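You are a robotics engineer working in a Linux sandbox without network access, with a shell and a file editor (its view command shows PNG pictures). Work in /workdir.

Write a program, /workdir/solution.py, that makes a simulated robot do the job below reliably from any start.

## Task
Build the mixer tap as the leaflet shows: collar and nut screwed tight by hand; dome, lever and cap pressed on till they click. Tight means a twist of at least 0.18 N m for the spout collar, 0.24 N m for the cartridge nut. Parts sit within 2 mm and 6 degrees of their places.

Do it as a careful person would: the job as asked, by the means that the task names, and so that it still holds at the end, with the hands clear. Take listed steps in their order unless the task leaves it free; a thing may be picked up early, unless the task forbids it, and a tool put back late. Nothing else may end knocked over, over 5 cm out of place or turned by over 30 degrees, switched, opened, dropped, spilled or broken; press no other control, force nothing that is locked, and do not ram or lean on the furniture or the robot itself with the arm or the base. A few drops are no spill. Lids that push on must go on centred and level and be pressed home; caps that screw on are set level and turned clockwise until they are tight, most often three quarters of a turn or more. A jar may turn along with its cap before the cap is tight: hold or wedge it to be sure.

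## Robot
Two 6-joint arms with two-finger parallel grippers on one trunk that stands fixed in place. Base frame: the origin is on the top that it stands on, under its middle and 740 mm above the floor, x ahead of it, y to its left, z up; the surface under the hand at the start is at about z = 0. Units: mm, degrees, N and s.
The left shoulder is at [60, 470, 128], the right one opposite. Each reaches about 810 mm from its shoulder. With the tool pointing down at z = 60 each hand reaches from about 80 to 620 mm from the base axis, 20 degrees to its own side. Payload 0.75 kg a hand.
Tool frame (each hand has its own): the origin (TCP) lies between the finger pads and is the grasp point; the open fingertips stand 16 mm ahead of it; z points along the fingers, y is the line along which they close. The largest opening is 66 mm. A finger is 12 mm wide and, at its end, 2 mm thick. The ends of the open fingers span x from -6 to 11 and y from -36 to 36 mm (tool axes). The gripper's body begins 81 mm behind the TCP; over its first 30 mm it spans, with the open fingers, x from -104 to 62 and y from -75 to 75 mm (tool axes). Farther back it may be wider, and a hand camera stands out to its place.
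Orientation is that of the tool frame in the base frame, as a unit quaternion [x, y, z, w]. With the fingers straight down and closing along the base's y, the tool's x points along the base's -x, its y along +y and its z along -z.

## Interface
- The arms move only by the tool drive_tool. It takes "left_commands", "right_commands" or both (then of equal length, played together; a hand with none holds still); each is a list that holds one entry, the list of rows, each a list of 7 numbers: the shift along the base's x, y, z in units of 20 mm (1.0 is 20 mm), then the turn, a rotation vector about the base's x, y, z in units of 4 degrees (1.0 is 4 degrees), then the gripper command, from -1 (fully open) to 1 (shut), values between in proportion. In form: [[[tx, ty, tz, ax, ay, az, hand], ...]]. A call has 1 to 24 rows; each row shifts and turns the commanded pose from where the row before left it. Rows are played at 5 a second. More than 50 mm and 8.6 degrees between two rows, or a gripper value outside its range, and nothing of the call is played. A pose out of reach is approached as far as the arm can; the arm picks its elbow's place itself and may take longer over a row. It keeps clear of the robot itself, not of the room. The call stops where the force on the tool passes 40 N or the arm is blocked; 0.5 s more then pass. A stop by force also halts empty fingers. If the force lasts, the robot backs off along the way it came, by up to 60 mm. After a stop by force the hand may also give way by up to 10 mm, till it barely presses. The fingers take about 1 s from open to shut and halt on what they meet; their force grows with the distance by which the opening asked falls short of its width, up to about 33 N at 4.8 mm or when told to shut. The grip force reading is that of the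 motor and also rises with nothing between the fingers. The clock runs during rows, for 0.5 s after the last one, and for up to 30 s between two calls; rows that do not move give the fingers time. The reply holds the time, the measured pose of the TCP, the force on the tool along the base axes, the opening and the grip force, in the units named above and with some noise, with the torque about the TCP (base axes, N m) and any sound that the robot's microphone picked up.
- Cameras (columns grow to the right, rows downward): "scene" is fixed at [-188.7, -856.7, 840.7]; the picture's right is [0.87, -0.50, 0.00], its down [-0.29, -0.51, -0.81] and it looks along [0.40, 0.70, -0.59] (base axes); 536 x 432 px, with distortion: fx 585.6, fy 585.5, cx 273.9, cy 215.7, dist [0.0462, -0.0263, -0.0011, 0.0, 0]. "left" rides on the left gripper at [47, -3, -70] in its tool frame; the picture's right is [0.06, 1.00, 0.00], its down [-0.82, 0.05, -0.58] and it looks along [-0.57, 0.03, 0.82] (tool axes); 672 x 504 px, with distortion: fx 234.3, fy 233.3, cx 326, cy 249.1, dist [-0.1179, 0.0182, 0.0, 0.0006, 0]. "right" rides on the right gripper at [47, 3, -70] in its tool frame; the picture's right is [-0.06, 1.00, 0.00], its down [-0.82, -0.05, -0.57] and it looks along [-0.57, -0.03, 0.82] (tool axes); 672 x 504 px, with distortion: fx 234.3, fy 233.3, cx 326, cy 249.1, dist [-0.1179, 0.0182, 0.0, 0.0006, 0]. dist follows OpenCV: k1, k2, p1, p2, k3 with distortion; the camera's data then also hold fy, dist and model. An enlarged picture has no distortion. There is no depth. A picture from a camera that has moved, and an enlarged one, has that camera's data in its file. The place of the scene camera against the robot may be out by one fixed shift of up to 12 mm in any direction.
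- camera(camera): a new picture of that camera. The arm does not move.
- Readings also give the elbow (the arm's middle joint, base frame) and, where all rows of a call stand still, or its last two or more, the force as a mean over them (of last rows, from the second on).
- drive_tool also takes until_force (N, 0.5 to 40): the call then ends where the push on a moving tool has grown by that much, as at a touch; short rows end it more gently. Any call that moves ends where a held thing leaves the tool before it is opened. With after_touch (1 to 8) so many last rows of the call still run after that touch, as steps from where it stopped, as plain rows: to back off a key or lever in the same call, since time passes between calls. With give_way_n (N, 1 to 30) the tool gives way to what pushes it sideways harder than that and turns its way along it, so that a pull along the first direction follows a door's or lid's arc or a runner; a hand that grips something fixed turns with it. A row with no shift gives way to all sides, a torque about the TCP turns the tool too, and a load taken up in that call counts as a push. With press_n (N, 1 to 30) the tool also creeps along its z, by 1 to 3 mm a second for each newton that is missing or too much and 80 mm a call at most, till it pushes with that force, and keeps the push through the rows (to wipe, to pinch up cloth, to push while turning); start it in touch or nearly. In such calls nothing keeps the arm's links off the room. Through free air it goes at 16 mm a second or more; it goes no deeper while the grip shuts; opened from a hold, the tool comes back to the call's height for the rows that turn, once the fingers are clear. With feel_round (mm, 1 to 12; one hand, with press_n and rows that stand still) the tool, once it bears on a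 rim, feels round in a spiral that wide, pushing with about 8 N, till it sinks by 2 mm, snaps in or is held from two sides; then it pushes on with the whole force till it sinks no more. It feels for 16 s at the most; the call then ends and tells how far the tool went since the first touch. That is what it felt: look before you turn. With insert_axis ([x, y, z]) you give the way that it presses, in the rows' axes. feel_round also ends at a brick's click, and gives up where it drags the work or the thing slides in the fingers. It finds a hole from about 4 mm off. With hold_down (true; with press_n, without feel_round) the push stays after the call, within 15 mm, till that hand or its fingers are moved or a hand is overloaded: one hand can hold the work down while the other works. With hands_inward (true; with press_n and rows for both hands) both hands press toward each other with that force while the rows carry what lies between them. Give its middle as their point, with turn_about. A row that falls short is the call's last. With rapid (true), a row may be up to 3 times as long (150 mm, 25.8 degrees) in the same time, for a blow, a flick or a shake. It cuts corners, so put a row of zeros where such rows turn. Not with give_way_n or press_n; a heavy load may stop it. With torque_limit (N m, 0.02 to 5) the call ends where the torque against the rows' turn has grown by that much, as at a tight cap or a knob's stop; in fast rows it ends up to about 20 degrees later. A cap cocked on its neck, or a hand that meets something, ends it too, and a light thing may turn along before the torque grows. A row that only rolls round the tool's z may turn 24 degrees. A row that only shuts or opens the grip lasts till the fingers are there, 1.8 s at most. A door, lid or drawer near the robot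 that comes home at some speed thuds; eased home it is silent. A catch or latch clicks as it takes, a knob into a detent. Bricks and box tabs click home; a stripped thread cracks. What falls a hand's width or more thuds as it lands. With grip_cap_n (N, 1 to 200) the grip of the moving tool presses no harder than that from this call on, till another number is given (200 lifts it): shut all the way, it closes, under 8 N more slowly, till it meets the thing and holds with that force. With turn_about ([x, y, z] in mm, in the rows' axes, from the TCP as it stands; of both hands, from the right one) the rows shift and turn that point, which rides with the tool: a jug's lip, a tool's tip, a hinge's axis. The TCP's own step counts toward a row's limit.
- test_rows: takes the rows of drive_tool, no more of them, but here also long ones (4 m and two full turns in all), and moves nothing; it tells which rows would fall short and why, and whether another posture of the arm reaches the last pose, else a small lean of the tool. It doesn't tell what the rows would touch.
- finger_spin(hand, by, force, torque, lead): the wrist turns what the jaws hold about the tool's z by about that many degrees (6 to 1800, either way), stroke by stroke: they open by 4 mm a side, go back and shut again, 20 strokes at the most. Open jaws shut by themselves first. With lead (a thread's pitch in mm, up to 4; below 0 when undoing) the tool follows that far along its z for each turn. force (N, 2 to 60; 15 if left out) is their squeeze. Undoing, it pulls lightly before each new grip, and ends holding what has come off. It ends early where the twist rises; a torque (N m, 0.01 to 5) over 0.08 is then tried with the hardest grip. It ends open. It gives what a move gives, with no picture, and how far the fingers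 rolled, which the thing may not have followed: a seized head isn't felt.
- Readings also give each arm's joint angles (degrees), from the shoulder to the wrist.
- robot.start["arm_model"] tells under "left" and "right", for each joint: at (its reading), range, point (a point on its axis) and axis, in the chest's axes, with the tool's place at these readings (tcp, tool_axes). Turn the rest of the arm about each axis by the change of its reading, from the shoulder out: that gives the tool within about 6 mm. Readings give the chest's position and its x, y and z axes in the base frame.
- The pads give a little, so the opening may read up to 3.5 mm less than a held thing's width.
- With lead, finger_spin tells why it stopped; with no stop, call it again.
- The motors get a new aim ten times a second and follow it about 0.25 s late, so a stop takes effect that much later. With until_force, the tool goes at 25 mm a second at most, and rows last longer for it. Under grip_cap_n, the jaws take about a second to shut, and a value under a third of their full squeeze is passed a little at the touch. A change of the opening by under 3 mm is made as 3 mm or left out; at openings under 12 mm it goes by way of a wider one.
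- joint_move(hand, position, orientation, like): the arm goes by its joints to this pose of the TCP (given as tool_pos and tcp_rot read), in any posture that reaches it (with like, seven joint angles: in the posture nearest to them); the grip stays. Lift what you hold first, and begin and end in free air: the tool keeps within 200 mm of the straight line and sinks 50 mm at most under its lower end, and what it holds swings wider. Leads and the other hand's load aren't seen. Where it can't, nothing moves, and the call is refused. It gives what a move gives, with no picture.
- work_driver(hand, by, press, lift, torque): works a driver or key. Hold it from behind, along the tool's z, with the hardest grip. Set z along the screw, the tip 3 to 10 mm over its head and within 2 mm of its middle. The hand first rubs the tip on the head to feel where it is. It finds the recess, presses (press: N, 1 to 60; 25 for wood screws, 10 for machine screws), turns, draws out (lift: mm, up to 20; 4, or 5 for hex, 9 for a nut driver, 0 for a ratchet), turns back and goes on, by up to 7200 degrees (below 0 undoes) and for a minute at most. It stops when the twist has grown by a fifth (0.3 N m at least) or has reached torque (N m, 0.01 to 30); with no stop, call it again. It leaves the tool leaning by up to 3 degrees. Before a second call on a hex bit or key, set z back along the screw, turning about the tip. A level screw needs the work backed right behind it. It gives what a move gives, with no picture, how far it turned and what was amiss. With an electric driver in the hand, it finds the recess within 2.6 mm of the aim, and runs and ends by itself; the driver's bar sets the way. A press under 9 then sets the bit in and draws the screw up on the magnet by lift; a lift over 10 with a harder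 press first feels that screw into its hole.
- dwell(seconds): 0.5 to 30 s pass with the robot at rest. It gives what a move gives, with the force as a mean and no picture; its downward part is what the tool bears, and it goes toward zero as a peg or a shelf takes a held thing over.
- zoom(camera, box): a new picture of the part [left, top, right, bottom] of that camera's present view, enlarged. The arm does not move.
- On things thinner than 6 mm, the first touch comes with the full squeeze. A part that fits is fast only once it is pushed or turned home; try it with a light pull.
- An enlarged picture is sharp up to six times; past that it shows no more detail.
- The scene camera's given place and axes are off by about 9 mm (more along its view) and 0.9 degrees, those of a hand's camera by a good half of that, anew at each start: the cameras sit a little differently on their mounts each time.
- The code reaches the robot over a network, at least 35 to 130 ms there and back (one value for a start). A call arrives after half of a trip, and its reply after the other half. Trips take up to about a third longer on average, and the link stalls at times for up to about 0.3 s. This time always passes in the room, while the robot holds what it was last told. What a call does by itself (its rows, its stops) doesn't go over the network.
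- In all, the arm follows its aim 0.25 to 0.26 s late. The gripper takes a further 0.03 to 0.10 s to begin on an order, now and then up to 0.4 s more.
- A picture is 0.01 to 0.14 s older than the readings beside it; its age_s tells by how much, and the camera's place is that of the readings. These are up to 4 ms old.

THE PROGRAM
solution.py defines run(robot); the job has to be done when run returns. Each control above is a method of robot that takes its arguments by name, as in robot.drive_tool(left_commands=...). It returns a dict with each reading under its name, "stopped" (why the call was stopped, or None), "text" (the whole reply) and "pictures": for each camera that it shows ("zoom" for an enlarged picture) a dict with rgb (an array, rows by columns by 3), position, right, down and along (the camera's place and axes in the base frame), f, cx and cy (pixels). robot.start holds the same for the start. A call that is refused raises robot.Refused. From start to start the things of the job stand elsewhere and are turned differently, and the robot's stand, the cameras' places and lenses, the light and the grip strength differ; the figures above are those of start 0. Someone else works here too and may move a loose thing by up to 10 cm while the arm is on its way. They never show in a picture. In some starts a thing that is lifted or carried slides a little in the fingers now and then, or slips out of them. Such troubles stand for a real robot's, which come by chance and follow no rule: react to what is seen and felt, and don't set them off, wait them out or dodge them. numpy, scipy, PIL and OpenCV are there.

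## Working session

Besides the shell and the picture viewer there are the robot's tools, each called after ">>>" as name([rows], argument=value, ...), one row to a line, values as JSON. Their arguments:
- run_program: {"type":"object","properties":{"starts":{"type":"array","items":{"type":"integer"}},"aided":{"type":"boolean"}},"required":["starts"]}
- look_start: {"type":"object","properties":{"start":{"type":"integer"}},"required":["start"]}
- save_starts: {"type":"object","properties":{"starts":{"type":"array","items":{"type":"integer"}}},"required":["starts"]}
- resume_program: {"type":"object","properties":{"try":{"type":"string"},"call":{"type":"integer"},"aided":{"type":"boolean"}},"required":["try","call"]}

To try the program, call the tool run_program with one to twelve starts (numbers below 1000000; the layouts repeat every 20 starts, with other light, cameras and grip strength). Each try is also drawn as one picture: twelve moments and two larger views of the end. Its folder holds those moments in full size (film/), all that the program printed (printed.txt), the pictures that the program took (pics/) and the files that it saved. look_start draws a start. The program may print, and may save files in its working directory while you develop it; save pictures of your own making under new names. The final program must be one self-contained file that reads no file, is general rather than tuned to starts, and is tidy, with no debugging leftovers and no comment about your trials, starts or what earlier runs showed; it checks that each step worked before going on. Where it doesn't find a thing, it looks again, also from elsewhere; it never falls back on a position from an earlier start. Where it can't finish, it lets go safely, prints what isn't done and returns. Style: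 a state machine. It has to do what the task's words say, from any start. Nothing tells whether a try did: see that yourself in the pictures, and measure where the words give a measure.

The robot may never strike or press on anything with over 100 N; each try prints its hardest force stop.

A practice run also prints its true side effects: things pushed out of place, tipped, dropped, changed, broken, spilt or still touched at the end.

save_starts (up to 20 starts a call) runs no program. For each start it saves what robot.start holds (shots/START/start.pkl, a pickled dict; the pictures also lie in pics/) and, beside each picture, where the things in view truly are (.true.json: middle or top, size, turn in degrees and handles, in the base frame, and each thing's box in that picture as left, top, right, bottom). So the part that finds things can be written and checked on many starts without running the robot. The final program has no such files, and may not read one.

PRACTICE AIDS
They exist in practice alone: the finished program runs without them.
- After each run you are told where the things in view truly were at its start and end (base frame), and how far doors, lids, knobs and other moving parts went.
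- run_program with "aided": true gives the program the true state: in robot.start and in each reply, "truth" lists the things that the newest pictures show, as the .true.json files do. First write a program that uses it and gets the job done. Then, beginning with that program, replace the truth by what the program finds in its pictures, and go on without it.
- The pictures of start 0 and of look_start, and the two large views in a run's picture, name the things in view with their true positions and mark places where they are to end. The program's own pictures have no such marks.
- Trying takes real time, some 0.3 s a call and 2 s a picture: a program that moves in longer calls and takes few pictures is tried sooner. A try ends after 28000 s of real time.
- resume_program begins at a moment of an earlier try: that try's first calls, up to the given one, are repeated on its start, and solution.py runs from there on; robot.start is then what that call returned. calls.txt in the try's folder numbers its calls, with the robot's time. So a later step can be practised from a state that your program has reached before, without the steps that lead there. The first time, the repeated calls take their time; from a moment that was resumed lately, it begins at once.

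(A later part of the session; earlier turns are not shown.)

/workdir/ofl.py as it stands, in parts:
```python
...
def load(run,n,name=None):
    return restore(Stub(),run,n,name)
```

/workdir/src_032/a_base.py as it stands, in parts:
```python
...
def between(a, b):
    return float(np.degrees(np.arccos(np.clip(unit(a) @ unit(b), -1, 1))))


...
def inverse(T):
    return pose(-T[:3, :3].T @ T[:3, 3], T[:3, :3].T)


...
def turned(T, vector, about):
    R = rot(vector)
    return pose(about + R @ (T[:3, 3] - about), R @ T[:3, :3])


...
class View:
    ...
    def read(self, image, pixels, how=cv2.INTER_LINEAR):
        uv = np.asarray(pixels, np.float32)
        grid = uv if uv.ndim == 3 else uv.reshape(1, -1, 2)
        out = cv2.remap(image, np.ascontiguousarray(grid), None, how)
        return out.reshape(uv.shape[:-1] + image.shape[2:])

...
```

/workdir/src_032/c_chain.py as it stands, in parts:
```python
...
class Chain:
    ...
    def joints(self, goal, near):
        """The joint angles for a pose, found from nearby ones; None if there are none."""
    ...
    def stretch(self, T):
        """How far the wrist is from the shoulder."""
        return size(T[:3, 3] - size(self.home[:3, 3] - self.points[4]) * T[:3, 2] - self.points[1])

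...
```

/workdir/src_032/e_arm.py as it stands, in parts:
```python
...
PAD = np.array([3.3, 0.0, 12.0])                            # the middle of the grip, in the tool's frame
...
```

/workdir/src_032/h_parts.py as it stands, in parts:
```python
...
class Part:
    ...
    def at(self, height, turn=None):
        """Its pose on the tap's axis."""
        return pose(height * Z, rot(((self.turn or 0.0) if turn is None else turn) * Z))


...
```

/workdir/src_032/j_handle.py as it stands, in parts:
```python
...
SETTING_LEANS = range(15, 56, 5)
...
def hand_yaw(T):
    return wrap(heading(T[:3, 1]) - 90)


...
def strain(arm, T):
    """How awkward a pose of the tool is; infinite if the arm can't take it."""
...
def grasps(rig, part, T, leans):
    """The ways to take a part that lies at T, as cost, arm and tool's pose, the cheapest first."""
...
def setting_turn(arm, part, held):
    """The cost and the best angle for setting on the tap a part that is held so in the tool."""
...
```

```bash
cd /workdir && awk '/STATE bring cap/{f=1} f' runs/032_start104/log.txt | grep -v "miss\|sink\|thumb" | cut -c1-190 | head -50; ls runs/032_start104/pics | tail -80 | tr '\n' ' '
```

```text
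STATE bring cap right call 602 t 1261.7 real 4272
   setting 0.1 72
   # 603 drive_tool stopped in row 13 (right hand): the held thing left the tool; the commanded pose is now the measured one
SETBACK cap bring the right arm stopped: stopped in row 13 (right hand): the held thing left the tool; the commanded pose is now the measured one
STATE recover cap right call 603 t 1266.1 real 4280
STATE scan cap right call 605 t 1269.4 real 4284
    runners cap [(0.45, [-32.0, -163.0, 12.0]), (0.42, [-147.0, -268.0, 16.0]), (0.33, [206.0, -181.0, 4.0])]
STATE choose cap right call 627 t 1313.9 real 4393
SETBACK cap choose it was not found
STATE recover cap right call 627 t 1313.9 real 4393
STATE scan cap right call 629 t 1337.9 real 4417
    runners cap [(0.99, [-146.0, -276.0, 12.0]), (0.44, [-146.0, -267.0, 18.0]), (0.42, [-32.0, -163.0, 12.0])]
STATE choose cap right call 650 t 1383.3 real 4581
STATE examine cap right call 650 t 1383.3 real 4581
   examined 0.53 72 [ 0.23 -0.15  1.36  0.97 -0.22  0.01]
   part [-145.27 -276.15   13.36] tilt 1.0 yaw 0.0 truth d [-2.9  2.2  3.6] tilt 180 yaw 91.0 open 65.9
STATE grasp cap right call 652 t 1418.8 real 4640
   plan right yaw -13 lean 25 pad [0.01 0.03 8.2 ]
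   refit cap 0.55 72 [-0.44 -0.09 -0.   -0.41  0.38  0.01]
   at part [-0.3   0.13  0.26 -0.03 -0.42  0.01] [0.4 0.  1.7]
   refit cap 0.51 36 [ 0.19 -0.85  0.14 -0.5   0.55 -0.  ]
   part [-145.29 -277.6    34.05] tilt 0.8 yaw -0.2 truth d [-2.9  1.6  4. ] tilt 179 yaw 92.0 open 17.6
STATE bring cap right call 662 t 1442.2 real 4699
   setting 0.1 69
   tap moved [0.23 0.07] -0.04 tilt [0.12 0.01] dz 0.03
   refit cap 0.51 36 [-0.52  0.4  -0.13  0.16  0.16  0.  ]
   part [  0.07   0.11 228.04] tilt 0.5 yaw 68.3 truth d [-0.2 -0.3  4. ] tilt 179 yaw 158.0 open 17.6
STATE insert cap right call 666 t 1452.7 real 4732
   hover [ -0.79  -0.24 217.62] [3.9 4.8 2.7]
   refit cap 0.5 37 [-0.22 -0.3   0.28  0.42  0.53  0.02]
   part [ -1.05  -0.76 211.61] tilt 1.5 yaw 68.9 truth d [-0.  -0.4  3.4] tilt 178 yaw 159.0 open 17.6
   down [ -0.35   0.75 211.06] 3.2 [ 2.   2.1 12.4]
STATE fasten cap right call 683 t 1473.6 real 4819
STATE press cap right call 683 t 1473.6 real 4819
   # 700 drive_tool stops so far: 1, the hardest at 42 N | stopped in row 4 (right hand): the force on the tool passed its limit at 42 N (the readings are from after the stop); the commanded
   # 701 drive_tool stops so far: 1, the hardest at 42 N
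STATE inspect cap right call 701 t 1498.7 real 4924
   # 702 drive_tool stops so far: 1, the hardest at 42 N
   # 703 drive_tool stops so far: 1, the hardest at 42 N
   tap moved [-0.05 -0.23] 0.01 tilt [0.23 0.02] dz 0.03
   on tap cap 0.53 73 [-0.44  0.37  1.59  0.42  0.08  0.  ]
   part [ -0.44   0.37 211.59] tilt 0.4 yaw 0.0 truth d [0.2 0.6 3.4] tilt 180 yaw 160.0 open 65.9
STATE fasten cap right call 705 t 1502.4 real 4936
STATE press cap right call 705 t 1502.4 real 4936
   # 706 drive_tool stops so far: 1, the hardest at 42 N
   # 707 joint_move stops so far: 1, the hardest at 42 N
   # 708 drive_tool stops so far: 1, the hardest at 42 N
   # 709 drive_tool stops so far: 1, the hardest at 42 N
   # 710 drive_tool stops so far: 1, the hardest at 42 N
   # 711 drive_tool stops so far: 1, the hardest at 42 N
667_right.json 667_right.png 670_left.json 670_left.png 672_left.json 672_left.png 674_left.json 674_left.png 676_left.json 676_left.png 678_left.json 678_left.png 683_left.json 683_left.png 685_left.json 685_left.png 687_left.json 687_left.png 689_left.json 689_left.png 691_left.json 691_left.png 694_right.json 694_right.png 696_right.json 696_right.png 698_right.json 698_right.png 700_right.json 700_right.png 702_right.json 702_right.png 705_zoom.json 705_zoom.png 707_zoom.json 707_zoom.png 715_zoom.json 715_zoom.png 718_right.json 718_right.png 719_zoom.json 719_zoom.png 730_zoom.json 730_zoom.png 758_right.json 758_right.png 759_zoom.json 759_zoom.png 781_right.json 781_right.png 782_zoom.json 782_zoom.png 803_right.json 803_right.png 804_zoom.json 804_zoom.png 826_right.json 826_right.png 827_zoom.json 827_zoom.png 848_right.json 848_right.png 849_zoom.json 849_zoom.png 870_right.json 870_right.png 871_zoom.json 871_zoom.png 893_right.json 893_right.png 894_zoom.json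 894_zoom.png 916_right.json 916_right.png 917_zoom.json 917_zoom.png 938_right.json 938_right.png 939_zoom.json 939_zoom.png 
```

```bash
cd /workdir && cat mont.py; P=runs/032_start104/pics; python mont.py v/m.png 3 480 0 $P/705_zoom.png $P/707_zoom.png $P/715_zoom.png $P/719_zoom.png $P/730_zoom.png $P/759_zoom.png
```

```text
import sys,cv2,numpy as np,glob
# usage: mont.py out cols width flip files...
out,cols,w,flip=sys.argv[1],int(sys.argv[2]),int(sys.argv[3]),int(sys.argv[4])
ims=[]
for f in sys.argv[5:]:
    i=cv2.imread(f)
    if flip: i=i[::-1,::-1]
    i=cv2.resize(i,(w,w*3//4),interpolation=cv2.INTER_AREA if i.shape[1]>w else cv2.INTER_CUBIC).copy()
    cv2.putText(i,f.split('/')[-1][:-4],(4,14),0,0.45,(0,0,255),1)
    ims.append(i)
while len(ims)%cols: ims.append(np.zeros_like(ims[0]))
cv2.imwrite(out,np.vstack([np.hstack(ims[i:i+cols]) for i in range(0,len(ims),cols)]))
```

View /workdir/v/m.png

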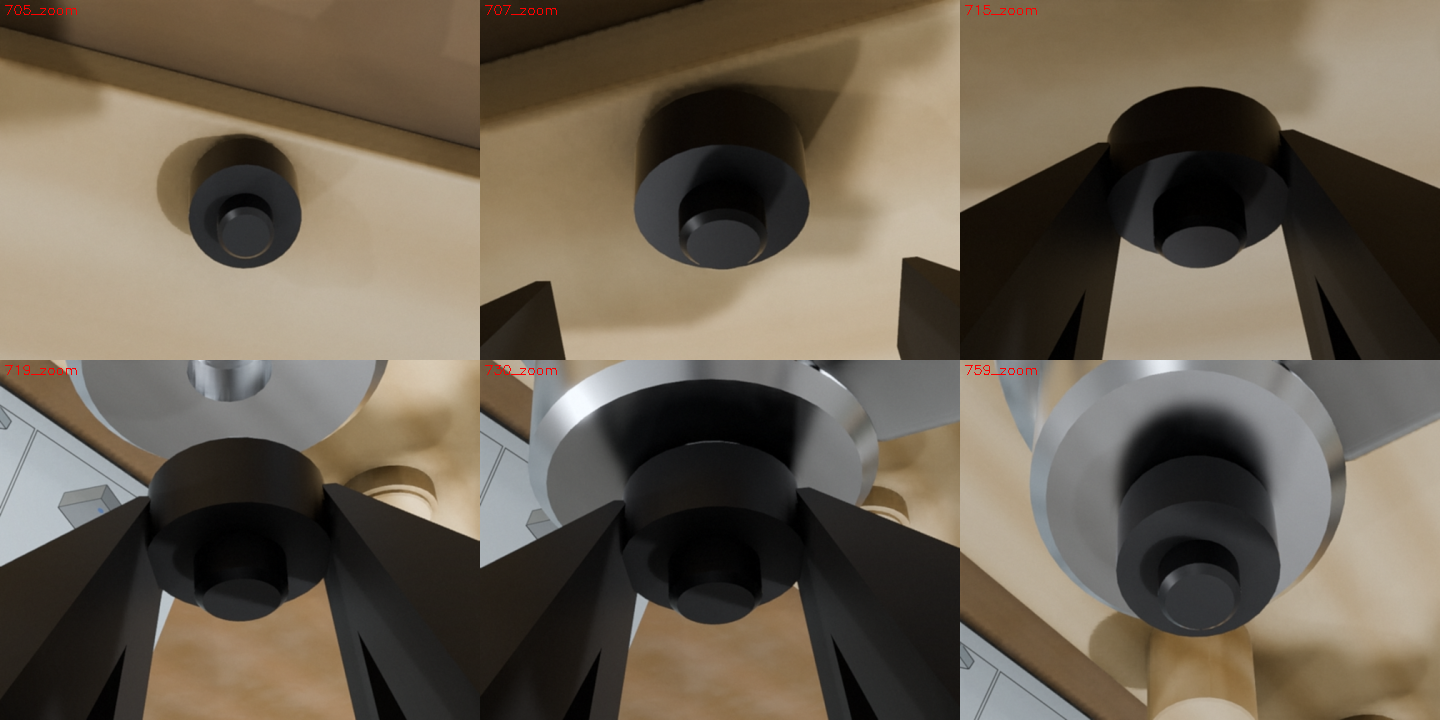

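```bash
cd /workdir && awk '/STATE bring cartridge/{f=1} f' runs/032_start115/log.txt | grep -v "miss\|sink\|thumb\|key " | cut -c1-190 | head -48; echo ======; for s in 032_start105 032_start117 032_start104 031_start111; do echo $s; awk '/held thing left/{f=1;n=0} f{n++; if(n<16) print}' runs/$s/log.txt | grep "examined\|part \|runners\|STATE bring\|plan" | cut -c1-170 | head -9; done
```

```text
STATE bring cartridge right call 300 t 658.5 real 2693
   setting 0.4 -90
   # 301 drive_tool stopped in row 7 (right hand): the held thing left the tool; the commanded pose is now the measured one
SETBACK cartridge bring the right arm stopped: stopped in row 7 (right hand): the held thing left the tool; the commanded pose is now the measured one
STATE recover cartridge right call 301 t 661.9 real 2703
STATE scan cartridge right call 303 t 665.3 real 2710
    runners cartridge [(0.33, [122.0, -159.0, 36.0]), (0.31, [118.0, -157.0, 28.0]), (0.19, [64.0, -121.0, 15.0])]
    runners nut [(0.45, [40.0, -184.0, 12.0]), (0.21, [45.0, -186.0, 12.0]), (0.15, [235.0, -407.0, 4.0])]
    runners cap [(0.94, [-34.0, -249.0, 24.0]), (0.46, [-30.0, -159.0, 12.0]), (0.35, [122.0, -24.0, 24.0])]
    runners dome [(0.82, [141.0, -21.0, 12.0]), (0.51, [136.0, -22.0, 23.0]), (0.45, [-26.0, -157.0, 12.0])]
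    runners lever [(0.86, [126.0, -256.0, 12.0]), (0.13, [211.0, -158.0, 4.0]), (0.07, [202.0, 225.0, 0.0])]
STATE choose cartridge right call 325 t 708.8 real 2838
STATE examine cartridge right call 325 t 708.8 real 2838
   examined 0.7 106 [ 0.38  0.15 -6.63  4.58  9.64  1.  ]
   part [ 122.09 -158.4    29.29] tilt 89.3 yaw 63.9 truth d [0.8 1.6 0.1] tilt 90 yaw -115.0 open 66.1
STATE grasp cartridge right call 328 t 746.1 real 2878
   plan right yaw -25 lean 6 pad [ 0.  0. 60.]
   refit cartridge 0.64 148 [-0.24 -0.04 -0.67  0.02  0.06 -0.39]
   at part [ 0.14 -0.23 -0.66  0.01 -0.11 -0.12] [0.8 0.1 1.8]
   refit cartridge 0.63 87 [-0.67 -0.58  0.41 -0.14 -0.31 -0.9 ]
   part [ 119.92 -159.94   44.42] tilt 89.4 yaw -116.2 truth d [1.7 1.5 0.2] tilt 90 yaw -116.0 open 22.7
STATE bring cartridge right call 338 t 769.6 real 2945
   setting inf -101
STATE lay_down cartridge right call 338 t 769.6 real 2945
   place [-120.   -120.     29.45] [ 0.28 -0.96  0.  ] [ 0.89  0.26 -0.38]
   refit cartridge 0.65 86 [-0.88  0.07 -0.39 -0.29 -0.09 -0.01]
   part [-122.18 -120.4    51.51] tilt 89.8 yaw -163.8 truth d [1.8 0.2 0.2] tilt 90 yaw 17.0 open 22.7
SETBACK cartridge lay_down the right arm can't reach along its way
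STATE recover cartridge right call 342 t 786.6 real 2976
   refit cartridge 0.64 86 [-0.15 -0.1  -0.16  0.03  0.01  0.03]
   part [-122.33 -120.5    51.35] tilt 89.8 yaw -163.8 truth d [0.9 0.3 0.4] tilt 90 yaw 17.0 open 22.7
STATE bring cartridge right call 343 t 786.6 real 2978
   setting inf -90
STATE lay_down cartridge right call 343 t 786.6 real 2978
SETBACK cartridge lay_down there is no place to lay it down
STATE recover cartridge right call 343 t 786.6 real 2980
   refit cartridge 0.64 86 [-0.16 -0.28 -0.5  -0.07 -0.02  0.02]
   part [-122.49 -120.77   50.85] tilt 89.8 yaw -163.9 truth d [ 1.1  0.6 -0.1] tilt 90 yaw 17.0 open 22.7
STATE bring cartridge right call 344 t 786.6 real 2984
   setting inf -90
STATE lay_down cartridge right call 344 t 786.6 real 2984
SETBACK cartridge lay_down there is no place to lay it down
STATE recover cartridge right call 344 t 786.6 real 2985
   refit cartridge 0.65 83 [-0.11 -0.06 -0.29 -0.13 -0.04  0.03]
   part [-122.6  -120.84   50.56] tilt 89.6 yaw 16.3 truth d [ 1.  -0.4  0.2] tilt 90 yaw 17.0 open 22.7
STATE bring cartridge right call 345 t 786.6 real 2989
   setting inf -109
STATE lay_down cartridge right call 345 t 786.6 real 2989
======
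032_start105
    runners cartridge [(0.42, [52.0, -352.0, 29.0]), (0.2, [32.0, -392.0, 36.0]), (0.19, [36.0, -392.0, 29.0])]
    runners nut [(0.56, [144.0, -60.0, 12.0]), (0.19, [131.0, -60.0, 18.0]), (0.15, [234.0, -408.0, 0.0])]
    runners cap [(0.96, [-33.0, -247.0, 24.0]), (0.46, [-27.0, -159.0, 12.0]), (0.36, [246.0, -97.0, 4.0])]
    runners dome [(0.46, [-24.0, -161.0, 18.0]), (0.43, [104.0, 273.0, 18.0]), (0.4, [135.0, -256.0, 12.0])]
    runners lever [(0.94, [128.0, -256.0, 12.0]), (0.11, [97.0, 270.0, 16.0]), (0.08, [97.0, 271.0, 16.0])]
   examined 0.67 148 [ 0.96 -1.05 -0.58  1.46 -0.74 -1.15]
   part [  52.74 -352.68   28.62] tilt 89.1 yaw -28.0 truth d [ 3.1 -0.6  0.9] tilt 90 yaw -25.0 open 65.9
   plan right yaw -116 lean 49 pad [-0.  0. 60.]
032_start117
    runners cartridge [(0.39, [206.0, -136.0, 24.0]), (0.28, [206.0, -135.0, 24.0]), (0.23, [228.0, -134.0, -1.0])]
    runners nut [(0.62, [42.0, -205.0, 12.0]), (0.3, [47.0, -208.0, 12.0]), (0.15, [220.0, -418.0, 0.0])]
    runners cap [(0.95, [-42.0, -250.0, 24.0]), (0.4, [-37.0, -163.0, 14.0]), (0.4, [-46.0, -249.0, 24.0])]
    runners dome [(0.84, [136.0, -55.0, 12.0]), (0.67, [134.0, -55.0, 14.0]), (0.46, [-186.0, 172.0, 6.0])]
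    runners collar [(0.73, [-180.0, 176.0, 8.0]), (0.66, [-176.0, 176.0, 11.0]), (0.55, [-180.0, 181.0, 10.0])]
    runners lever [(0.92, [118.0, -261.0, 12.0]), (0.05, [95.0, 267.0, 16.0]), (0.01, [-32.0, -169.0, 12.0])]
   examined 0.6 282 [ 0.82 -0.96 -0.51 -5.97 -4.37 -1.74]
   part [-179.37  175.3     7.05] tilt 15.3 yaw -1.0 truth d [ 0.2 -0.3  0.2] tilt 15 yaw -19.0 open 65.5
   plan right yaw 121 lean 15 pad [-0.   0.   9.5]
032_start104
    runners cartridge [(0.52, [-30.0, -160.0, 11.0]), (0.11, [-48.0, -171.0, 13.0])]
    runners nut [(0.47, [51.0, -160.0, 12.0]), (0.29, [41.0, -166.0, 16.0]), (0.17, [224.0, -415.0, 0.0])]
    runners cap [(0.94, [-40.0, -250.0, 24.0]), (0.35, [-47.0, -182.0, 16.0]), (0.34, [-184.0, 229.0, 2.0])]
    runners upper slide ring [(0.87, [10.0, 290.0, 18.0]), (0.85, [-176.0, 224.0, 12.0]), (0.8, [-175.0, 225.0, 10.0])]
    runners dome [(0.81, [142.0, 11.0, 12.0]), (0.52, [-176.0, 225.0, 12.0]), (0.51, [-182.0, 225.0, 12.0])]
    runners collar [(0.79, [-176.0, 224.0, 12.0]), (0.75, [-176.0, 225.0, 12.0]), (0.55, [-184.0, 225.0, 11.0])]
    runners lever [(0.89, [120.0, -261.0, 12.0]), (0.11, [195.0, -168.0, 0.0]), (0.07, [95.0, 267.0, 16.0])]
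   examined 0.6 296 [-0.92  0.56  4.74 -9.24 -0.72  0.01]
   part [  9.58 291.01  22.28] tilt 21.8 yaw 0.1 truth d [ 0.5 -0.9 -0.6] tilt 22 yaw -95.0 open 65.9
031_start111
   examined 0.38 199 [-1.17  3.92 -3.12 21.46 -9.14 -1.46]
    runners nut [(0.59, [96.0, -127.0, 12.0]), (0.27, [86.0, -132.0, 16.0]), (0.25, [95.0, -141.0, 19.0])]
    runners cap [(0.93, [-34.0, -247.0, 24.0]), (0.47, [241.0, -260.0, 2.0]), (0.43, [-30.0, -159.0, 12.0])]
    runners dome [(0.86, [158.0, -24.0, 12.0]), (0.42, [-26.0, -154.0, 12.0]), (0.4, [221.0, 206.0, 6.0])]
    runners lever [(0.49, [196.0, -268.0, 4.0]), (0.03, [224.0, -67.0, 0.0]), (0.02, [223.0, 209.0, 8.0])]
   examined 0.61 219 [ 1.13  1.35 -0.11 -0.05 -1.   -0.02]
   part [  97.13 -126.15   11.89] tilt 1.0 yaw -0.0 truth d [ 0.3 -0.2  0.1] tilt 0 yaw -171.0 open 66.0
```

```bash
cd /workdir && cat src/d_room.py src/f_survey.py src/c_chain.py; cat ofl.py
```

```text
# ---------------------------------------------------------------- keeping clear of things

OPEN = 66.0
BOARD_TOP = 12.0
BOARD_HALF = np.array([160.0, 400.0])
COLUMN_TOP = 163.0


class Solid:
    """A box or a cylinder along its own z."""

    def __init__(self, T, half, is_round):
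        self.T, self.half, self.is_round = T, np.array(half, float), is_round

    def placed(self, T):
        return Solid(T @ self.T, self.half, self.is_round)

    def distance(self, points):
        p = np.abs((points - self.T[:3, 3]) @ self.T[:3, :3])
        if self.is_round:
            p = np.stack([np.hypot(p[..., 0], p[..., 1]), p[..., 2]], -1)
        p = p - self.half
        return np.linalg.norm(np.maximum(p, 0), axis=-1) + np.minimum(p.max(-1), 0)

    def lines(self, eye):
        """The ends of the edges: a box's twelve, or a cylinder's sides from an eye and chords of its top."""
        if self.is_round:
            seen = carry(inverse(self.T), eye)
            angle = np.degrees(np.arccos(min(1.0, self.half[0] / size(seen[:2]))))
            ends = [[self.half[0] * along(heading(seen) + side * angle) + end * self.half[1] * Z for end in (-1, 1)]
                    for side in (-1, 1)]
            ends += [[self.half[0] * along(a + b) + self.half[1] * Z for b in (0, 18)] for a in range(0, 360, 18)]
        else:
            ends = [[np.roll([end, a, b], k) * self.half for end in (-1, 1)]
                    for k in range(3) for a in (-1, 1) for b in (-1, 1)]
        return carry(self.T, ends)

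    def skin(self, step=12.0):
        """Points spread over the surface."""
        spans = [np.linspace(-h, h, int(2 * h / step) + 2) for h in self.half]
        if self.is_round:
            angles = np.linspace(0, 360, int(6.3 * self.half[0] / step) + 6, endpoint=False)
            points = [self.half[0] * along(a) + z * Z for a in angles for z in spans[1]]
        else:
            points = np.stack(np.meshgrid(*spans), -1).reshape(-1, 3)
            points = points[(np.abs(points) == self.half).any(1)]
        return carry(self.T, points)


def box(low, high):
    return Solid(pose(np.add(low, high) / 2), np.subtract(high, low) / 2, False)


def drum(radius, bottom, top):
    return Solid(pose((bottom + top) / 2 * Z), [radius, (top - bottom) / 2], True)


def upright_to(axis):
    """The least turn that takes z to this axis."""
    return rot(unit(np.cross(Z, axis) + 1e-9 * X) * between(Z, axis))


def rod(radius, a, b):
    run = np.subtract(b, a)
    return Solid(pose(np.add(a, b) / 2, upright_to(run)), [radius, size(run) / 2], True)


def clearance(points, solids):
    return min((solid.distance(points).min() for solid in solids), default=np.inf)


def finger_section(z, opening):
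    """A finger's span in x and y of the tool, at a depth z."""
    back = np.minimum(17.0 - z, 62.0)
    return (-1.5 - 0.39 * back, 8.5 + 0.35 * back,
            opening / 2 + 0.08 * back, opening / 2 + 3.0 + 0.40 * back)


HAND_BODY = [box([-30, -75, -125], [30, 75, -81]), box([35, -12, -95], [62, 12, -62]),
             box([-104, -28, -150], [-30, 28, -90]), box([-30, -35, -230], [30, 35, -125])]
BODY_POINTS = np.concatenate([solid.skin(22.0) for solid in HAND_BODY])


def hand_points(opening):
    points = []
    for z in (17, 9, 0, -10, -20, -32, -45, -62):
        x0, x1, y0, y1 = finger_section(z, opening)
        points += [[x, side * y, z] for x in (x0, (x0 + x1) / 2, x1) for y in (y0, y1) for side in (-1, 1)]
    return np.vstack([points, BODY_POINTS])


def clear_of_fingers(view, tool, opening, margin):
    """The mask of the pixels that the camera's own hand does not cover."""
    height, width = view.grey.shape
    pixels = np.stack(np.meshgrid(np.arange(1.5, width, 4), np.arange(1.5, height, 4)), -1)
    rays, eye = view.rays(pixels) @ tool[:3, :3], carry(inverse(tool), view.eye)
    covered = rays[..., 2] < 0.16
    for z in np.arange(17.0 + margin, eye[2] + 4, -1.5):
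        x, y = np.moveaxis(eye[:2] + rays[..., :2] * (z - eye[2]) / np.maximum(rays[..., 2:], 0.16), -1, 0)
        x0, x1, y0, y1 = finger_section(min(z, 17.0), opening)
        covered |= (x > x0 - margin) & (x < x1 + margin) & (np.abs(y) > y0 - margin) & (np.abs(y) < y1 + margin)
    free = cv2.resize((~covered).astype(np.uint8), (width, height), interpolation=cv2.INTER_NEAREST)
    return cv2.erode(free, np.ones((5, 5)), borderValue=0)


# ---------------------------------------------------------------- finding the tap and calibrating on it

SURVEY = [(0, 30, 0, 330), (45, 40, 25, 300), (-35, 45, -20, 290),
          (-45, 10, 30, 260), (10, 5, -35, 290), (55, 12, -10, 250)]    # yaw, lean, roll, distance


def bearing(arm, place):
    return heading(place - arm.shoulder)


def rest_posture(arm):
    """Up near the shoulder, out of the other arm's way."""
    yaw = 0.55 * bearing(arm, np.zeros(3))
    return arm.posture(pose(arm.shoulder * [1, 1, 0] + 270 * along(yaw) + 250 * Z, hand_axes(yaw, 10)))


def is_parked(arm):
    return np.abs(rest_posture(arm) - arm.q).max() < 8


def park(arm):
    if not is_parked(arm):
        arm.travel(rest_posture(arm), rest=0)


def survey_views(arm, target):
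    """Pictures of a place from well above it, with the wrist turned this way and that."""
    views, inward = [], -np.sign(bearing(arm, target))
    for yaw, lean, roll, distance in SURVEY:
        for ease in range(0, 30, 5):
            T = arm.facing(target, distance, bearing(arm, target) + inward * yaw * (1 - ease / 60), lean + ease, roll)
            q = arm.posture(raised(T, max(0, 215 - T[2, 3])))
            if q is not None and arm.route(q) is not None:
                arm.travel(q, rest=5)
                views.append(arm.picture())
                break
    return views


def survey(rig):
    """Finds the tap, and learns where each hand and its camera truly are."""
    rig.solids["unseen"] = [box([-200, -450, 0], [200, 450, 110]), box([-120, -150, 0], [120, 150, 175]),
                            box([210, -450, 0], [600, 450, 290])]
    views = []
    for target in ([0, 0, SLAB_TOP], [-60, 110, SLAB_TOP], [-60, -110, SLAB_TOP]):
        for arm in rig.arms:
            park(arm.other)
            views += survey_views(arm, np.array(target))
        if calibrate_on_slab(rig, views):
            del rig.solids["unseen"]
            rig.solids["board"] = [box([*-BOARD_HALF, 0], [*BOARD_HALF, BOARD_TOP])]
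            rig.solids["slab"] = [box([*-SLAB_HALF, 0], [*SLAB_HALF, SLAB_TOP])]
            rig.solids["column"] = [drum(26, SLAB_TOP, 90), drum(22.5, 90, COLUMN_TOP)]
            return
    raise Setback("the tap body was not found")


def calibrate_on_slab(rig, views):
    for arm in rig.arms:
        own = [view for view in views if view.arm is arm]
        lit = blur(np.sort([view.grey for view in own], 0)[-2], 1) > 75 if len(own) > 1 else False
        for view in own:
            view.T = arm.tool_at(view.q) @ arm.mount
            view.free = cv2.erode(np.uint8(lit), np.ones((7, 7)), borderValue=0)
    if not rig.slab.learn(views):
        return False
    for arm in rig.arms:
        for _ in range(2):
            own = [view for view in views if view.arm is arm]
            arm.sightings = [(view.q, view.T) for view in own if rig.slab.locate(view, 24) is not None]
            if len(arm.sightings) < 2 or arm.calibrate() > 0.5:
                return False
            for view in own:
                view.T = arm.tool_at(view.q) @ arm.mount
                view.free = clear_of_fingers(view, arm.tool_at(view.q), OPEN, 1.0)
        tones = np.vstack([view.read(view.tones, pixels)[view.shows(pixels)]
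                           for view in own for pixels in [view.pixels(rig.slab.grid[8:-8:4, 8:-8:4])]])
        arm.white = float(np.median(tones[:, 0] - tones[:, 2]))
    return all(len(arm.sightings) >= 5 for arm in rig.arms)


def follow_tap(rig, view):
    """Moves the frame along with the tap, if this picture shows enough of the slab; gives the frame's change."""
    believed, top = view.T, COLUMN_TOP * Z
    for turn in (0, 10, -10, 20, -20, 30, -30):
        view.T = turned(believed, turn * Z, np.zeros(3))
        if rig.slab.locate(view, 24) is not None:
            break
    else:
        view.T = believed
        say('   slab not made out')
        return pose()
    error = view.T @ inverse(believed)
    change = pose((carry(error, top) - top) * [1, 1, 0], rot(heading(error[:3, 0]) * Z))
    say('   tap moved', change[:2, 3], round(heading(error[:3, 0]), 2), 'tilt', rotvec(error[:3, :3])[:2], 'dz', round((carry(error, top) - top)[2], 2))
    rig.tap_moved(change)
    view.T = change @ believed
    return change


# ---------------------------------------------------------------- kinematics

JOINTS = [0, 1, 3, 4, 5, 6]
REACH = 586.0


def camera_pose(picture):
    return pose(picture["position"], squared_up(np.c_[picture["right"], picture["down"], picture["along"]]))


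class Chain:
    """An arm's kinematics, as its motors read them."""

    def __init__(self, start, hand):
        model, chest = start["arm_model"][hand], np.array(start["chest position"])
        self.zero = np.array(model["at"])[JOINTS]
        self.limits = np.array(model["range"])[JOINTS]
        self.points = np.array(model["point"])[JOINTS] + chest
        self.axes = unit(np.array(model["axis"])[JOINTS])
        self.home = pose(model["tcp"] + chest, squared_up(np.transpose(model["tool_axes"])))

    def frames(self, q):
        """The tool's pose, and a point on each joint's axis with that axis."""
        R, t = np.eye(3), np.zeros(3)
        points, axes = np.empty((6, 3)), np.empty((6, 3))
        for k, vector in enumerate(self.axes * (q - self.zero)[:, None]):
            points[k], axes[k] = R @ self.points[k] + t, R @ self.axes[k]
            R = R @ rot(vector)
            t = points[k] - R @ self.points[k]
        return pose(t, R) @ self.home, points, axes

    def tool(self, q):
        return self.frames(q)[0]

    def slopes(self, q, point=np.zeros(3)):
        """The tool's pose, and how a degree of each joint shifts a point of the tool and turns it."""
        T, points, axes = self.frames(q)
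        return T, np.vstack([np.radians(np.cross(axes, carry(T, point) - points)).T, axes.T])

    def joints(self, goal, near):
        """The joint angles for a pose, found from nearby ones; None if there are none."""
        q = np.array(near, float)
        for _ in range(30):
            T, slopes = self.slopes(q)
            miss = gap(goal, T)
            if size(miss) < 1e-3:
                return q
            step = solve(slopes, miss, 0.01)
            q += step * min(1.0, 25 / np.abs(step).max())
        return None

    def stretch(self, T):
        """How far the wrist is from the shoulder."""
        return size(T[:3, 3] - size(self.home[:3, 3] - self.points[4]) * T[:3, 2] - self.points[1])

    def weight(self, q):
        """The torque that the arm's own weight puts on each joint."""
        T, points, axes = self.frames(q)
        middles = (points[1] + points[2]) / 2, (points[2] + points[4]) / 2, T[:3, 3] - 120 * T[:3, 2]
        return sum((np.cross(middle - points, -newtons * Z) * axes).sum(1) * (np.arange(6) < carried) / 1000
                   for middle, newtons, carried in zip(middles, (5.0, 5.0, 5.0), (2, 3, 6)))
"""dev: offline job from a checkpoint: job,state=load(run, call, name)"""
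import os,sys,glob
os.chdir('/tmp')
for f in sorted(glob.glob('/workdir/src/*.py')): exec(compile(open(f).read(),f,'exec'))
os.chdir('/workdir'); say=print
class Stub:
    class Refused(Exception): pass
    start={}; log=[]
def load(run,n,name=None):
    return restore(Stub(),run,n,name)
```

```bash
cd /workdir && export OMP_NUM_THREADS=1 OPENBLAS_NUM_THREADS=1 && cat > t39.py <<'EOF'
exec(open('ofl.py').read())
for call in (530,550):
    job,st=load('032_start118',call,'bring'); arm,part,rig=job.arm,job.part,job.rig
    for h in (part.clear+22,part.clear+14,part.clear+6,part.seat):
        tool=part.at(h,0)@inverse(arm.held); T=inverse(arm.base)@tool
        q=arm.chain.joints(T,arm.q+arm.offsets)
        print(call,h,'yaw',round(hand_yaw(tool)),'lean',round(between(tool[:3,2],-Z),1),'stretch',round(arm.chain.stretch(T)),'strain',strain(arm,tool),q, None if q is None else round(arm.chain.stretch(arm.chain.tool(q-arm.offsets))))
print(arm.chain.limits, arm.offsets)
job,st=load('032_start118',518,'grasp'); arm,part,rig=job.arm,job.part,job.rig
out=[]
for cost,a,tool in grasps(rig,part,part.T,SETTING_LEANS):
    held=inverse(tool)@part.T; c=setting_turn(a,part,held)[0]
    if c<np.inf: out.append((round(cost,2),round(c,2),[round(setting_turn(a,part,turned(held,sag*Y,PAD))[0],1) for sag in (-6,6)],a.hand,round(hand_yaw(tool)),round(between(tool[:3,2],-Z))))
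for o in sorted(out,key=lambda o:o[0]+o[1])[:14]: print(o)
EOF
python t39.py
```

```text
530 222.5 yaw 36 lean 20.9 stretch 584 strain 2.225468668525745 [60.27 31.97 42.27 -9.72 87.8  22.45] 584
530 214.5 yaw 36 lean 20.9 stretch 579 strain 1.840490536094418 [60.28 31.23 45.11 -9.74 85.73 22.81] 579
530 206.5 yaw 36 lean 20.9 stretch 575 strain 1.5009286915944462 [60.28 30.64 47.68 -9.77 83.78 23.15] 575
530 183.2 yaw 36 lean 20.9 stretch 564 strain 0.7511799790032317 [60.29 29.51 54.1  -9.92 78.57 24.07] 564
550 222.5 yaw 35 lean 18.7 stretch 591 strain inf [60.01 35.03 36.46 -8.93 92.61 23.38] 591
550 214.5 yaw 35 lean 18.7 stretch 587 strain inf [60.02 34.02 39.85 -8.93 90.27 23.76] 587
550 206.5 yaw 35 lean 18.7 stretch 583 strain 2.1541926717584188 [60.02 33.22 42.83 -8.93 88.12 24.1 ] 583
550 183.2 yaw 35 lean 18.7 stretch 571 strain 1.2159016088471446 [60.03 31.69 49.99 -9.01 82.55 24.99] 571
[[-175.  175.]
 [-104.   70.]
 [   2.  178.]
 [-175.  175.]
 [-105.  126.]
 [-175.  175.]] [-0.02  0.44 -0.02  2.18  0.8  -1.2 ]
(np.float64(2.6), 0.88, [inf, 0.4], 'right', 29, 29)
(np.float64(2.18), 1.31, [inf, 0.3], 'right', 44, 23)
(np.float64(4.94), 1.88, [2.3, 1.7], 'right', 119, 44)
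(np.float64(4.68), 2.2, [inf, 1.8], 'right', 119, 39)
(np.float64(5.48), 1.74, [1.9, 1.8], 'right', 119, 49)
(np.float64(6.01), 1.78, [1.8, 2.0], 'right', 119, 54)
(np.float64(5.93), 2.23, [inf, 1.7], 'right', -1, 39)
(np.float64(10.45), 1.64, [1.6, 1.9], 'right', -1, 54)
```

```bash
cd /workdir && awk '/STATE key cartridge/{f=1} /STATE choose cartridge/{f=0} f' runs/032_start118/log.txt | grep "turned\|on tap\|part \|STATE" | cut -c1-150; for s in 105 117; do echo $s; awk '/STATE key cartridge/{f=1} /STATE choose cartridge/{f=0} f' runs/032_start$s/log.txt | grep "turned\|on tap\|part \|STATE" | cut -c1-150; done
```

```text
STATE key cartridge right call 331 t 730.0 real 2786
   turned 91.7 wound -92 [  0.27   0.27 172.56] F [-6.  -6.6  0.5] M [ 0.01 -0.04 -0.03]
   turned 4.2 wound -96 [ -1.36  -1.68 175.75] F [1.8 1.6 0.4] M [-0.11  0.04  0.01]
   turned 0.1 wound -96 [ -1.43  -1.75 174.18] F [-2.2 -3.9  6. ] M [ 0.2  -0.02  0.03]
   turned 0.0 wound -96 [ -1.23  -1.37 174.19] F [-0.8 -2.1 11. ] M [-0.04  0.18  0.03]
   turned 1.4 wound -97 [ -0.67  -1.59 174.37] F [-5.6 -7.   6. ] M [-0.03  0.05 -0.26]
   turned -4.4 wound -93 [ -0.95  -0.98 174.39] F [-5.3 -8.8  6.5] M [0.09 0.11 0.09]
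   turned 6.7 wound -100 [ -0.63  -1.06 173.92] F [-3.7 -4.8  4.7] M [ 0.06 -0.1  -0.39]
STATE inspect cartridge right call 355 t 768.8 real 2892
   on tap cartridge 0.63 48 [-0.28 -0.99  1.68  0.29 -0.25 -0.01]
   part [ -0.28  -0.99 115.68] tilt 0.4 yaw -90.0 truth d [ 0.5  1.4 -2.2] tilt 0 yaw -87.0 open 66.0
105
STATE key cartridge right call 400 t 878.8 real 3119
   turned 0.0 wound 0 [  0.57  -0.74 176.6 ] F [ 0.1 -0.3  3. ] M [0.06 0.03 0.04]
   turned 0.0 wound 0 [  0.72  -0.7  176.55] F [-1.7 -1.8  8.8] M [ 0.15 -0.11 -0.02]
   turned -0.1 wound 0 [  0.51  -0.78 176.66] F [-0.1 -0.7  7.7] M [ 0.14 -0.09 -0.02]
   turned 2.8 wound -3 [  0.75  -0.54 176.53] F [-0.8 -2.1  7.2] M [-0.08  0.08 -0.04]
   turned -5.8 wound 3 [  0.42  -0.41 176.59] F [-1.6 -3.2  6.5] M [0.08 0.09 0.02]
   turned 8.9 wound -6 [  0.89  -0.91 176.53] F [-1.4 -2.5  4.8] M [ 0.2  -0.11 -0.03]
   turned -11.7 wound 6 [  0.44  -0.53 176.51] F [-4.  -5.2  7.6] M [0.07 0.04 0.  ]
   turned 14.2 wound -8 [  0.7   -0.59 176.59] F [-2.5 -4.5  7.7] M [ 0.08 -0.08 -0.06]
   turned -17.1 wound 9 [  0.5   -0.14 176.85] F [-2.8 -4.7  7. ] M [ 0.12 -0.01  0.04]
   turned 20.6 wound -12 [  0.78  -0.25 176.91] F [-2.2 -3.5  6. ] M [ 0.15 -0.08 -0.06]
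   turned -23.9 wound 12 [  0.33  -0.61 176.77] F [-1.7 -3.6  5.7] M [0.06 0.06 0.04]
STATE recover cartridge right call 417 t 902.3 real 3195
STATE inspect cartridge right call 419 t 907.5 real 3203
   on tap cartridge 0.64 49 [ -0.79  -0.41   4.41   1.38  -0.18 142.  ]
   part [ -0.79  -0.41 118.41] tilt 1.1 yaw 52.0 truth d [ 1.   0.7 -0.9] tilt 1 yaw 52.0 open 65.5
STATE fasten cartridge right call 423 t 910.7 real 3210
STATE key cartridge right call 423 t 910.7 real 3210
   turned -91.9 wound 104 [ -0.25  -0.41 177.98] F [-1.5 -3.8  0.3] M [ 0.13 -0.07  0.07]
   turned -50.1 wound 154 [ -0.02  -0.34 177.29] F [-2.2 -3.2  0.6] M [ 0.07 -0.06  0.01]
   turned -0.2 wound 154 [ -0.19  -0.42 173.21] F [2.6 1.6 8.2] M [0.04 0.2  0.04]
STATE inspect cartridge right call 438 t 938.7 real 3277
   on tap cartridge 0.61 46 [-0.98 -0.67  0.36  0.16 -0.12  2.  ]
   part [ -0.98  -0.67 114.36] tilt 0.2 yaw -88.0 truth d [ 1.1  0.9 -0.9] tilt 0 yaw -91.0 open 65.5
117
STATE key cartridge right call 411 t 907.7 real 2994
   turned -92.2 wound 92 [ -0.58  -0.75 178.45] F [-1.4 -2.7 -0.4] M [ 0.11 -0.06  0.04]
   turned -19.7 wound 112 [ -0.19   0.92 177.98] F [-2.2 -2.4  0.3] M [ 0.09 -0.04  0.03]
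   turned -0.1 wound 112 [ -0.31   0.88 177.9 ] F [ 0.1 -1.  10.4] M [ 0.15 -0.09  0.05]
   turned -0.1 wound 112 [ -0.22   0.97 177.91] F [ 0.  -1.2 10.8] M [0.   0.02 0.02]
   turned 2.5 wound 110 [ -0.15   0.99 177.92] F [3.6 4.6 5.9] M [-0.02  0.   -0.01]
   turned -5.6 wound 115 [  0.07   0.46 177.85] F [-2.5 -3.9  6.7] M [ 0.11 -0.04  0.1 ]
   turned 8.9 wound 106 [  0.54   0.49 177.93] F [1.  2.4 3.9] M [ 0.14 -0.11  0.04]
   turned -11.7 wound 118 [ -0.19   0.88 177.82] F [-2.  -3.   7.2] M [0.07 0.04 0.03]
   turned 14.6 wound 103 [  0.52   0.82 178.03] F [1.8 3.5 5.8] M [-0.12  0.08 -0.04]
   turned -17.9 wound 121 [  0.03   0.32 177.99] F [-0.2 -3.5  6.6] M [0.08 0.06 0.01]
   turned 20.9 wound 100 [  0.53   0.8  177.82] F [-2.4 -3.1  8.5] M [-0.04 -0.02 -0.04]
   turned -23.5 wound 124 [  0.38   1.08 178.1 ] F [-2.8 -4.2  6. ] M [0.08 0.01 0.04]
STATE recover cartridge right call 433 t 948.3 real 3123
STATE inspect cartridge right call 435 t 952.7 real 3128
   on tap cartridge 0.62 48 [ -0.17  -0.01   3.17   1.08  -0.56 121.99]
   part [ -0.17  -0.01 117.17] tilt 1.0 yaw 32.0 truth d [-0.4 -0.4  0.3] tilt 1 yaw 32.0 open 65.7
STATE fasten cartridge right call 439 t 956.0 real 3135
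STATE key cartridge right call 439 t 956.0 real 3135
   turned -92.0 wound 216 [ -0.34  -0.69 177.43] F [-0.3 -2.6  0.7] M [ 0.12 -0.09  0.05]
   turned -30.1 wound 246 [ -0.16   0.54 176.48] F [-1.7 -2.2 -1.1] M [ 0.03  0.01 -0.02]
   turned 0.3 wound 246 [ -0.32  -0.07 173.5 ] F [-0.5 -1.7  5.3] M [ 0.06 -0.25 -0.01]
STATE inspect cartridge right call 454 t 983.1 real 3194
   on tap cartridge 0.59 46 [ -0.63  -0.83  -0.01  -0.07  -0.06 -30.  ]
   part [ -0.63  -0.83 113.99] tilt 0.1 yaw -120.0 truth d [-0.2 -0.1 -0.5] tilt 0 yaw -89.0 open 65.5
```

```bash
cd /workdir && for s in 105 117; do echo $s; awk '/STATE examine cartridge/{f=1} /STATE choose cartridge right call [4-9]/{f=0} f' runs/032_start$s/log.txt | grep "key \|^   part \|STATE" | grep -v "recover\|choose\|fasten" | cut -c1-130 | tail -26; done; echo; grep -h "    key" runs/03[12]_start*/log.txt | awk '{printf "%s/%s/%s ", $2,$3,$5}' | cut -c1-2600
```

```text
105
STATE scan cartridge right call 333 t 723.2 real 2769
STATE examine cartridge right call 356 t 773.5 real 2891
    key 268 0.457 next 0.024
   part [  52.74 -352.68   28.62] tilt 89.1 yaw -28.0 truth d [ 3.1 -0.6  0.9] tilt 90 yaw -25.0 open 65.9
STATE grasp cartridge right call 359 t 810.2 real 2953
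    key 2 0.454 next 0.033
    key 0 0.482 next 0.037
   part [  51.66 -351.49   50.19] tilt 89.7 yaw -26.4 truth d [ 2.  -0.7 -0.3] tilt 90 yaw -25.0 open 22.6
STATE bring cartridge right call 371 t 833.2 real 2986
    key 0 0.51 next 0.007
   part [  0.1    3.19 176.19] tilt 1.7 yaw 64.1 truth d [-0.1  0.1  0.3] tilt 1 yaw 63.0 open 22.6
STATE insert cartridge right call 376 t 850.5 real 3019
    key 0 0.506 next 0.009
   part [  0.45  -0.22 152.91] tilt 2.0 yaw 63.8 truth d [0.3 0.3 0.6] tilt 2 yaw 63.0 open 22.6
STATE inspect cartridge right call 396 t 874.6 real 3109
    key 38 0.055 next 0.024
   part [ -0.01  -0.2  117.65] tilt 0.8 yaw -90.0 truth d [ 0.6  0.9 -0.1] tilt 1 yaw 64.0 open 65.9
STATE key cartridge right call 400 t 878.8 real 3119
SETBACK cartridge key its pins do not find their holes
STATE inspect cartridge right call 419 t 907.5 real 3203
    key 142 0.275 next 0.017
   part [ -0.79  -0.41 118.41] tilt 1.1 yaw 52.0 truth d [ 1.   0.7 -0.9] tilt 1 yaw 52.0 open 65.5
STATE key cartridge right call 423 t 910.7 real 3210
STATE inspect cartridge right call 438 t 938.7 real 3277
    key 2 0.25 next 0.155
   part [ -0.98  -0.67 114.36] tilt 0.2 yaw -88.0 truth d [ 1.1  0.9 -0.9] tilt 0 yaw -91.0 open 65.5
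117
   part [  79.33 -319.27   49.47] tilt 89.8 yaw 171.5 truth d [ 2.3 -0.1  0.5] tilt 89 yaw -33.0 open 22.7
STATE examine cartridge right call 364 t 827.3 real 2830
    key 60 0.365 next 0.076
   part [  79.54 -322.57   28.22] tilt 89.2 yaw -33.9 truth d [2.6 0.9 0.3] tilt 90 yaw -33.0 open 65.5
STATE grasp cartridge right call 367 t 836.3 real 2849
    key 2 0.249 next 0.048
    key 0 0.301 next 0.064
   part [  78.83 -320.52   47.76] tilt 89.3 yaw -33.7 truth d [ 2.2 -0.1 -0.2] tilt 90 yaw -33.0 open 22.5
STATE bring cartridge right call 379 t 858.6 real 2894
    key 358 0.402 next 0.024
   part [  0.79   0.02 174.69] tilt 0.2 yaw 157.6 truth d [-0.8 -1.2 -0.2] tilt 0 yaw 155.0 open 22.5
STATE insert cartridge right call 384 t 875.1 real 2922
    key 0 0.422 next 0.027
   part [  0.01   0.42 153.4 ] tilt 1.8 yaw 158.1 truth d [-0.7 -0.7  0.1] tilt 2 yaw 155.0 open 22.5
STATE inspect cartridge right call 407 t 903.0 real 2984
    key 112 0.175 next 0.075
   part [ -0.02   1.4  117.79] tilt 2.0 yaw 22.0 truth d [-1.  -0.2 -0.3] tilt 1 yaw 156.0 open 65.5
STATE key cartridge right call 411 t 907.7 real 2994
SETBACK cartridge key its pins do not find their holes
STATE inspect cartridge right call 435 t 952.7 real 3128
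    key 122 0.249 next 0.035
   part [ -0.17  -0.01 117.17] tilt 1.0 yaw 32.0 truth d [-0.4 -0.4  0.3] tilt 1 yaw 32.0 open 65.7
STATE key cartridge right call 439 t 956.0 real 3135
STATE inspect cartridge right call 454 t 983.1 real 3194
    key 330 0.085 next 0.038
   part [ -0.63  -0.83 113.99] tilt 0.1 yaw -120.0 truth d [-0.2 -0.1 -0.5] tilt 0 yaw -89.0 open 65.5

4/0.36/0.021 6/0.059/0.017 6/0.056/0.01 6/0.184/0.054 0/0.174/0.03 2/0.335/0.166 38/0.445/0.145 2/0.38/0.14 0/0.383/0.153 0/0.51/0.32 0/0.514/0.32 110/0.72/0.239 52/0.064/0.037 272/0.179/0.004 358/0.219/0.018 2/0.195/0.013 0/0.192/0.008 358/0.19/0.006 334/0.094/0.051 0/0.0/0.0 0/0.0/0.0 0/0.0/0.0 0/0.0/0.0 148/0.454/0.016 358/0.247/0.017 4/0.254/0.01 0/0.288/0.007 0/0.369/0.011 286/0.21/0.197 62/0.428/0.026 0/0.524/0.01 0/0.514/0.165 0/0.526/0.165 0/0.285/0.026 358/0.405/0.024 2/0.5/0.025 0/0.383/0.019 0/0.385/0.021 114/0.103/0.088 272/0.188/0.009 0/0.181/0.008 0/0.193/0.013 358/0.203/0.019 0/0.199/0.003 212/0.072/0.016 270/0.179/0.005 0/0.201/0.022 0/0.188/0.018 0/0.19/0.011 0/0.188/0.009 336/0.075/0.051 210/0.122/0.023 2/0.191/0.014 0/0.199/0.04 2/0.141/0.02 0/0.15/0.02 338/0.053/0.053 272/0.168/0.012 358/0.187/0.016 0/0.182/0.012 0/0.182/0.009 0/0.176/0.005 334/0.06/0.057 0/0.0/0.0 0/0.0/0.0 0/0.0/0.0 0/0.0/0.0 0/0.0/0.0 0/0.0/0.0 0/0.0/0.0 0/0.0/0.0 0/0.0/0.0 0/0.0/0.0 0/0.0/0.0 0/0.0/0.0 0/0.0/0.0 0/0.0/0.0 192/0.189/0.016 2/0.204/0.014 2/0.241/0.02 358/0.208/0.017 0/0.206/0.015 88/0.065/0.043 220/0.034/0.019 256/0.157/0.017 356/0.48/0.033 0/0.377/0.062 0/0.435/0.029 0/0.445/0.028 300/0.085/0.072 54/0.317/0.011 0/0.476/0.231 0/0.408/0.159 0/0.547/0.317 0/0.549/0.295 110/0.494/0.385 330/0.071/0.055 270/0.181/0.003 0/0.215/0.022 2/0.194/0.006 358/0.191/0.008 0/0.201/0.009 336/0.15/0.092 0/0.0/0.0 0/0.0/0.0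 0/0.0/0.0 0/0.0/0.0 34/0.367/0.034 4/0.27/0.054 0/0.305/0.047 268/0.457/0.024 2/0.454/0.033 0/0.482/0.037 0/0.51/0.007 0/0.506/0.009 38/0.055/0.024 142/0.275/0.017 2/0.25/0.155 270/0.201/0.01 0/0.222/0.017 0/0.228/0.008 0/0.221/0.009 0/0.23/0.012 336/0.065/0.046 86/0.526/0.025 0/0.643/0.304 0/0.636/0.308 0/0.683/0.309 0/0.696/0.313 240/0.589/0.232 334/0.101/0.08 262/0.54/0.013 0/0.557/0.025 0/0.558/0.047 0/0.516/0.026 0/0.494/0.026 192/0.201/0.172 196/0.118/0.017 2/0.188/0.02 358/0.2/0.048 0/0.0/0.0 222/0.365/0.099 70/0.009/0.008 148/0.101/0.019 0/0.098/0.019 0/0.095/0.019 204/0.254/0.102 168/0.099/0.054 0/0.098/0.068 0/0.101/0.062 0/0.1/0.011 0/0.097/0.062 0/0.098/0.062 0/0.094/0.066 0/0.095/0.053 0/0.094/0.065 282/0.517/0.013 0/0.166/0.006 0/0.17/0.011 0/0.196/0.01 0/0.193/0.008 326/0.28/0.076 0/0.0/0.0 0/0.0/0.0 0/0.0/0.0 0/0.0/0.0 60/0.365/0.076 2/0.249/0.048 0/0.301/0.064 358/0.402/0.024 0/0.422/0.027 112/0.175/0.075 122/0.249/0.035 330/0.085/0.038 176/0.136/0.016 2/0.601/0.021 0/0.577/0.045 0/0.521/0.023 0/0.519/0.022 264/0.565/0.03 64/0.041/0.029 62/0.427/0.008 0/0.64/0.005 0/0.59/0.077 0/0.594/0.09 358/0.392/0.036 0/0.42/0.036 0/0.498/0.019 
```

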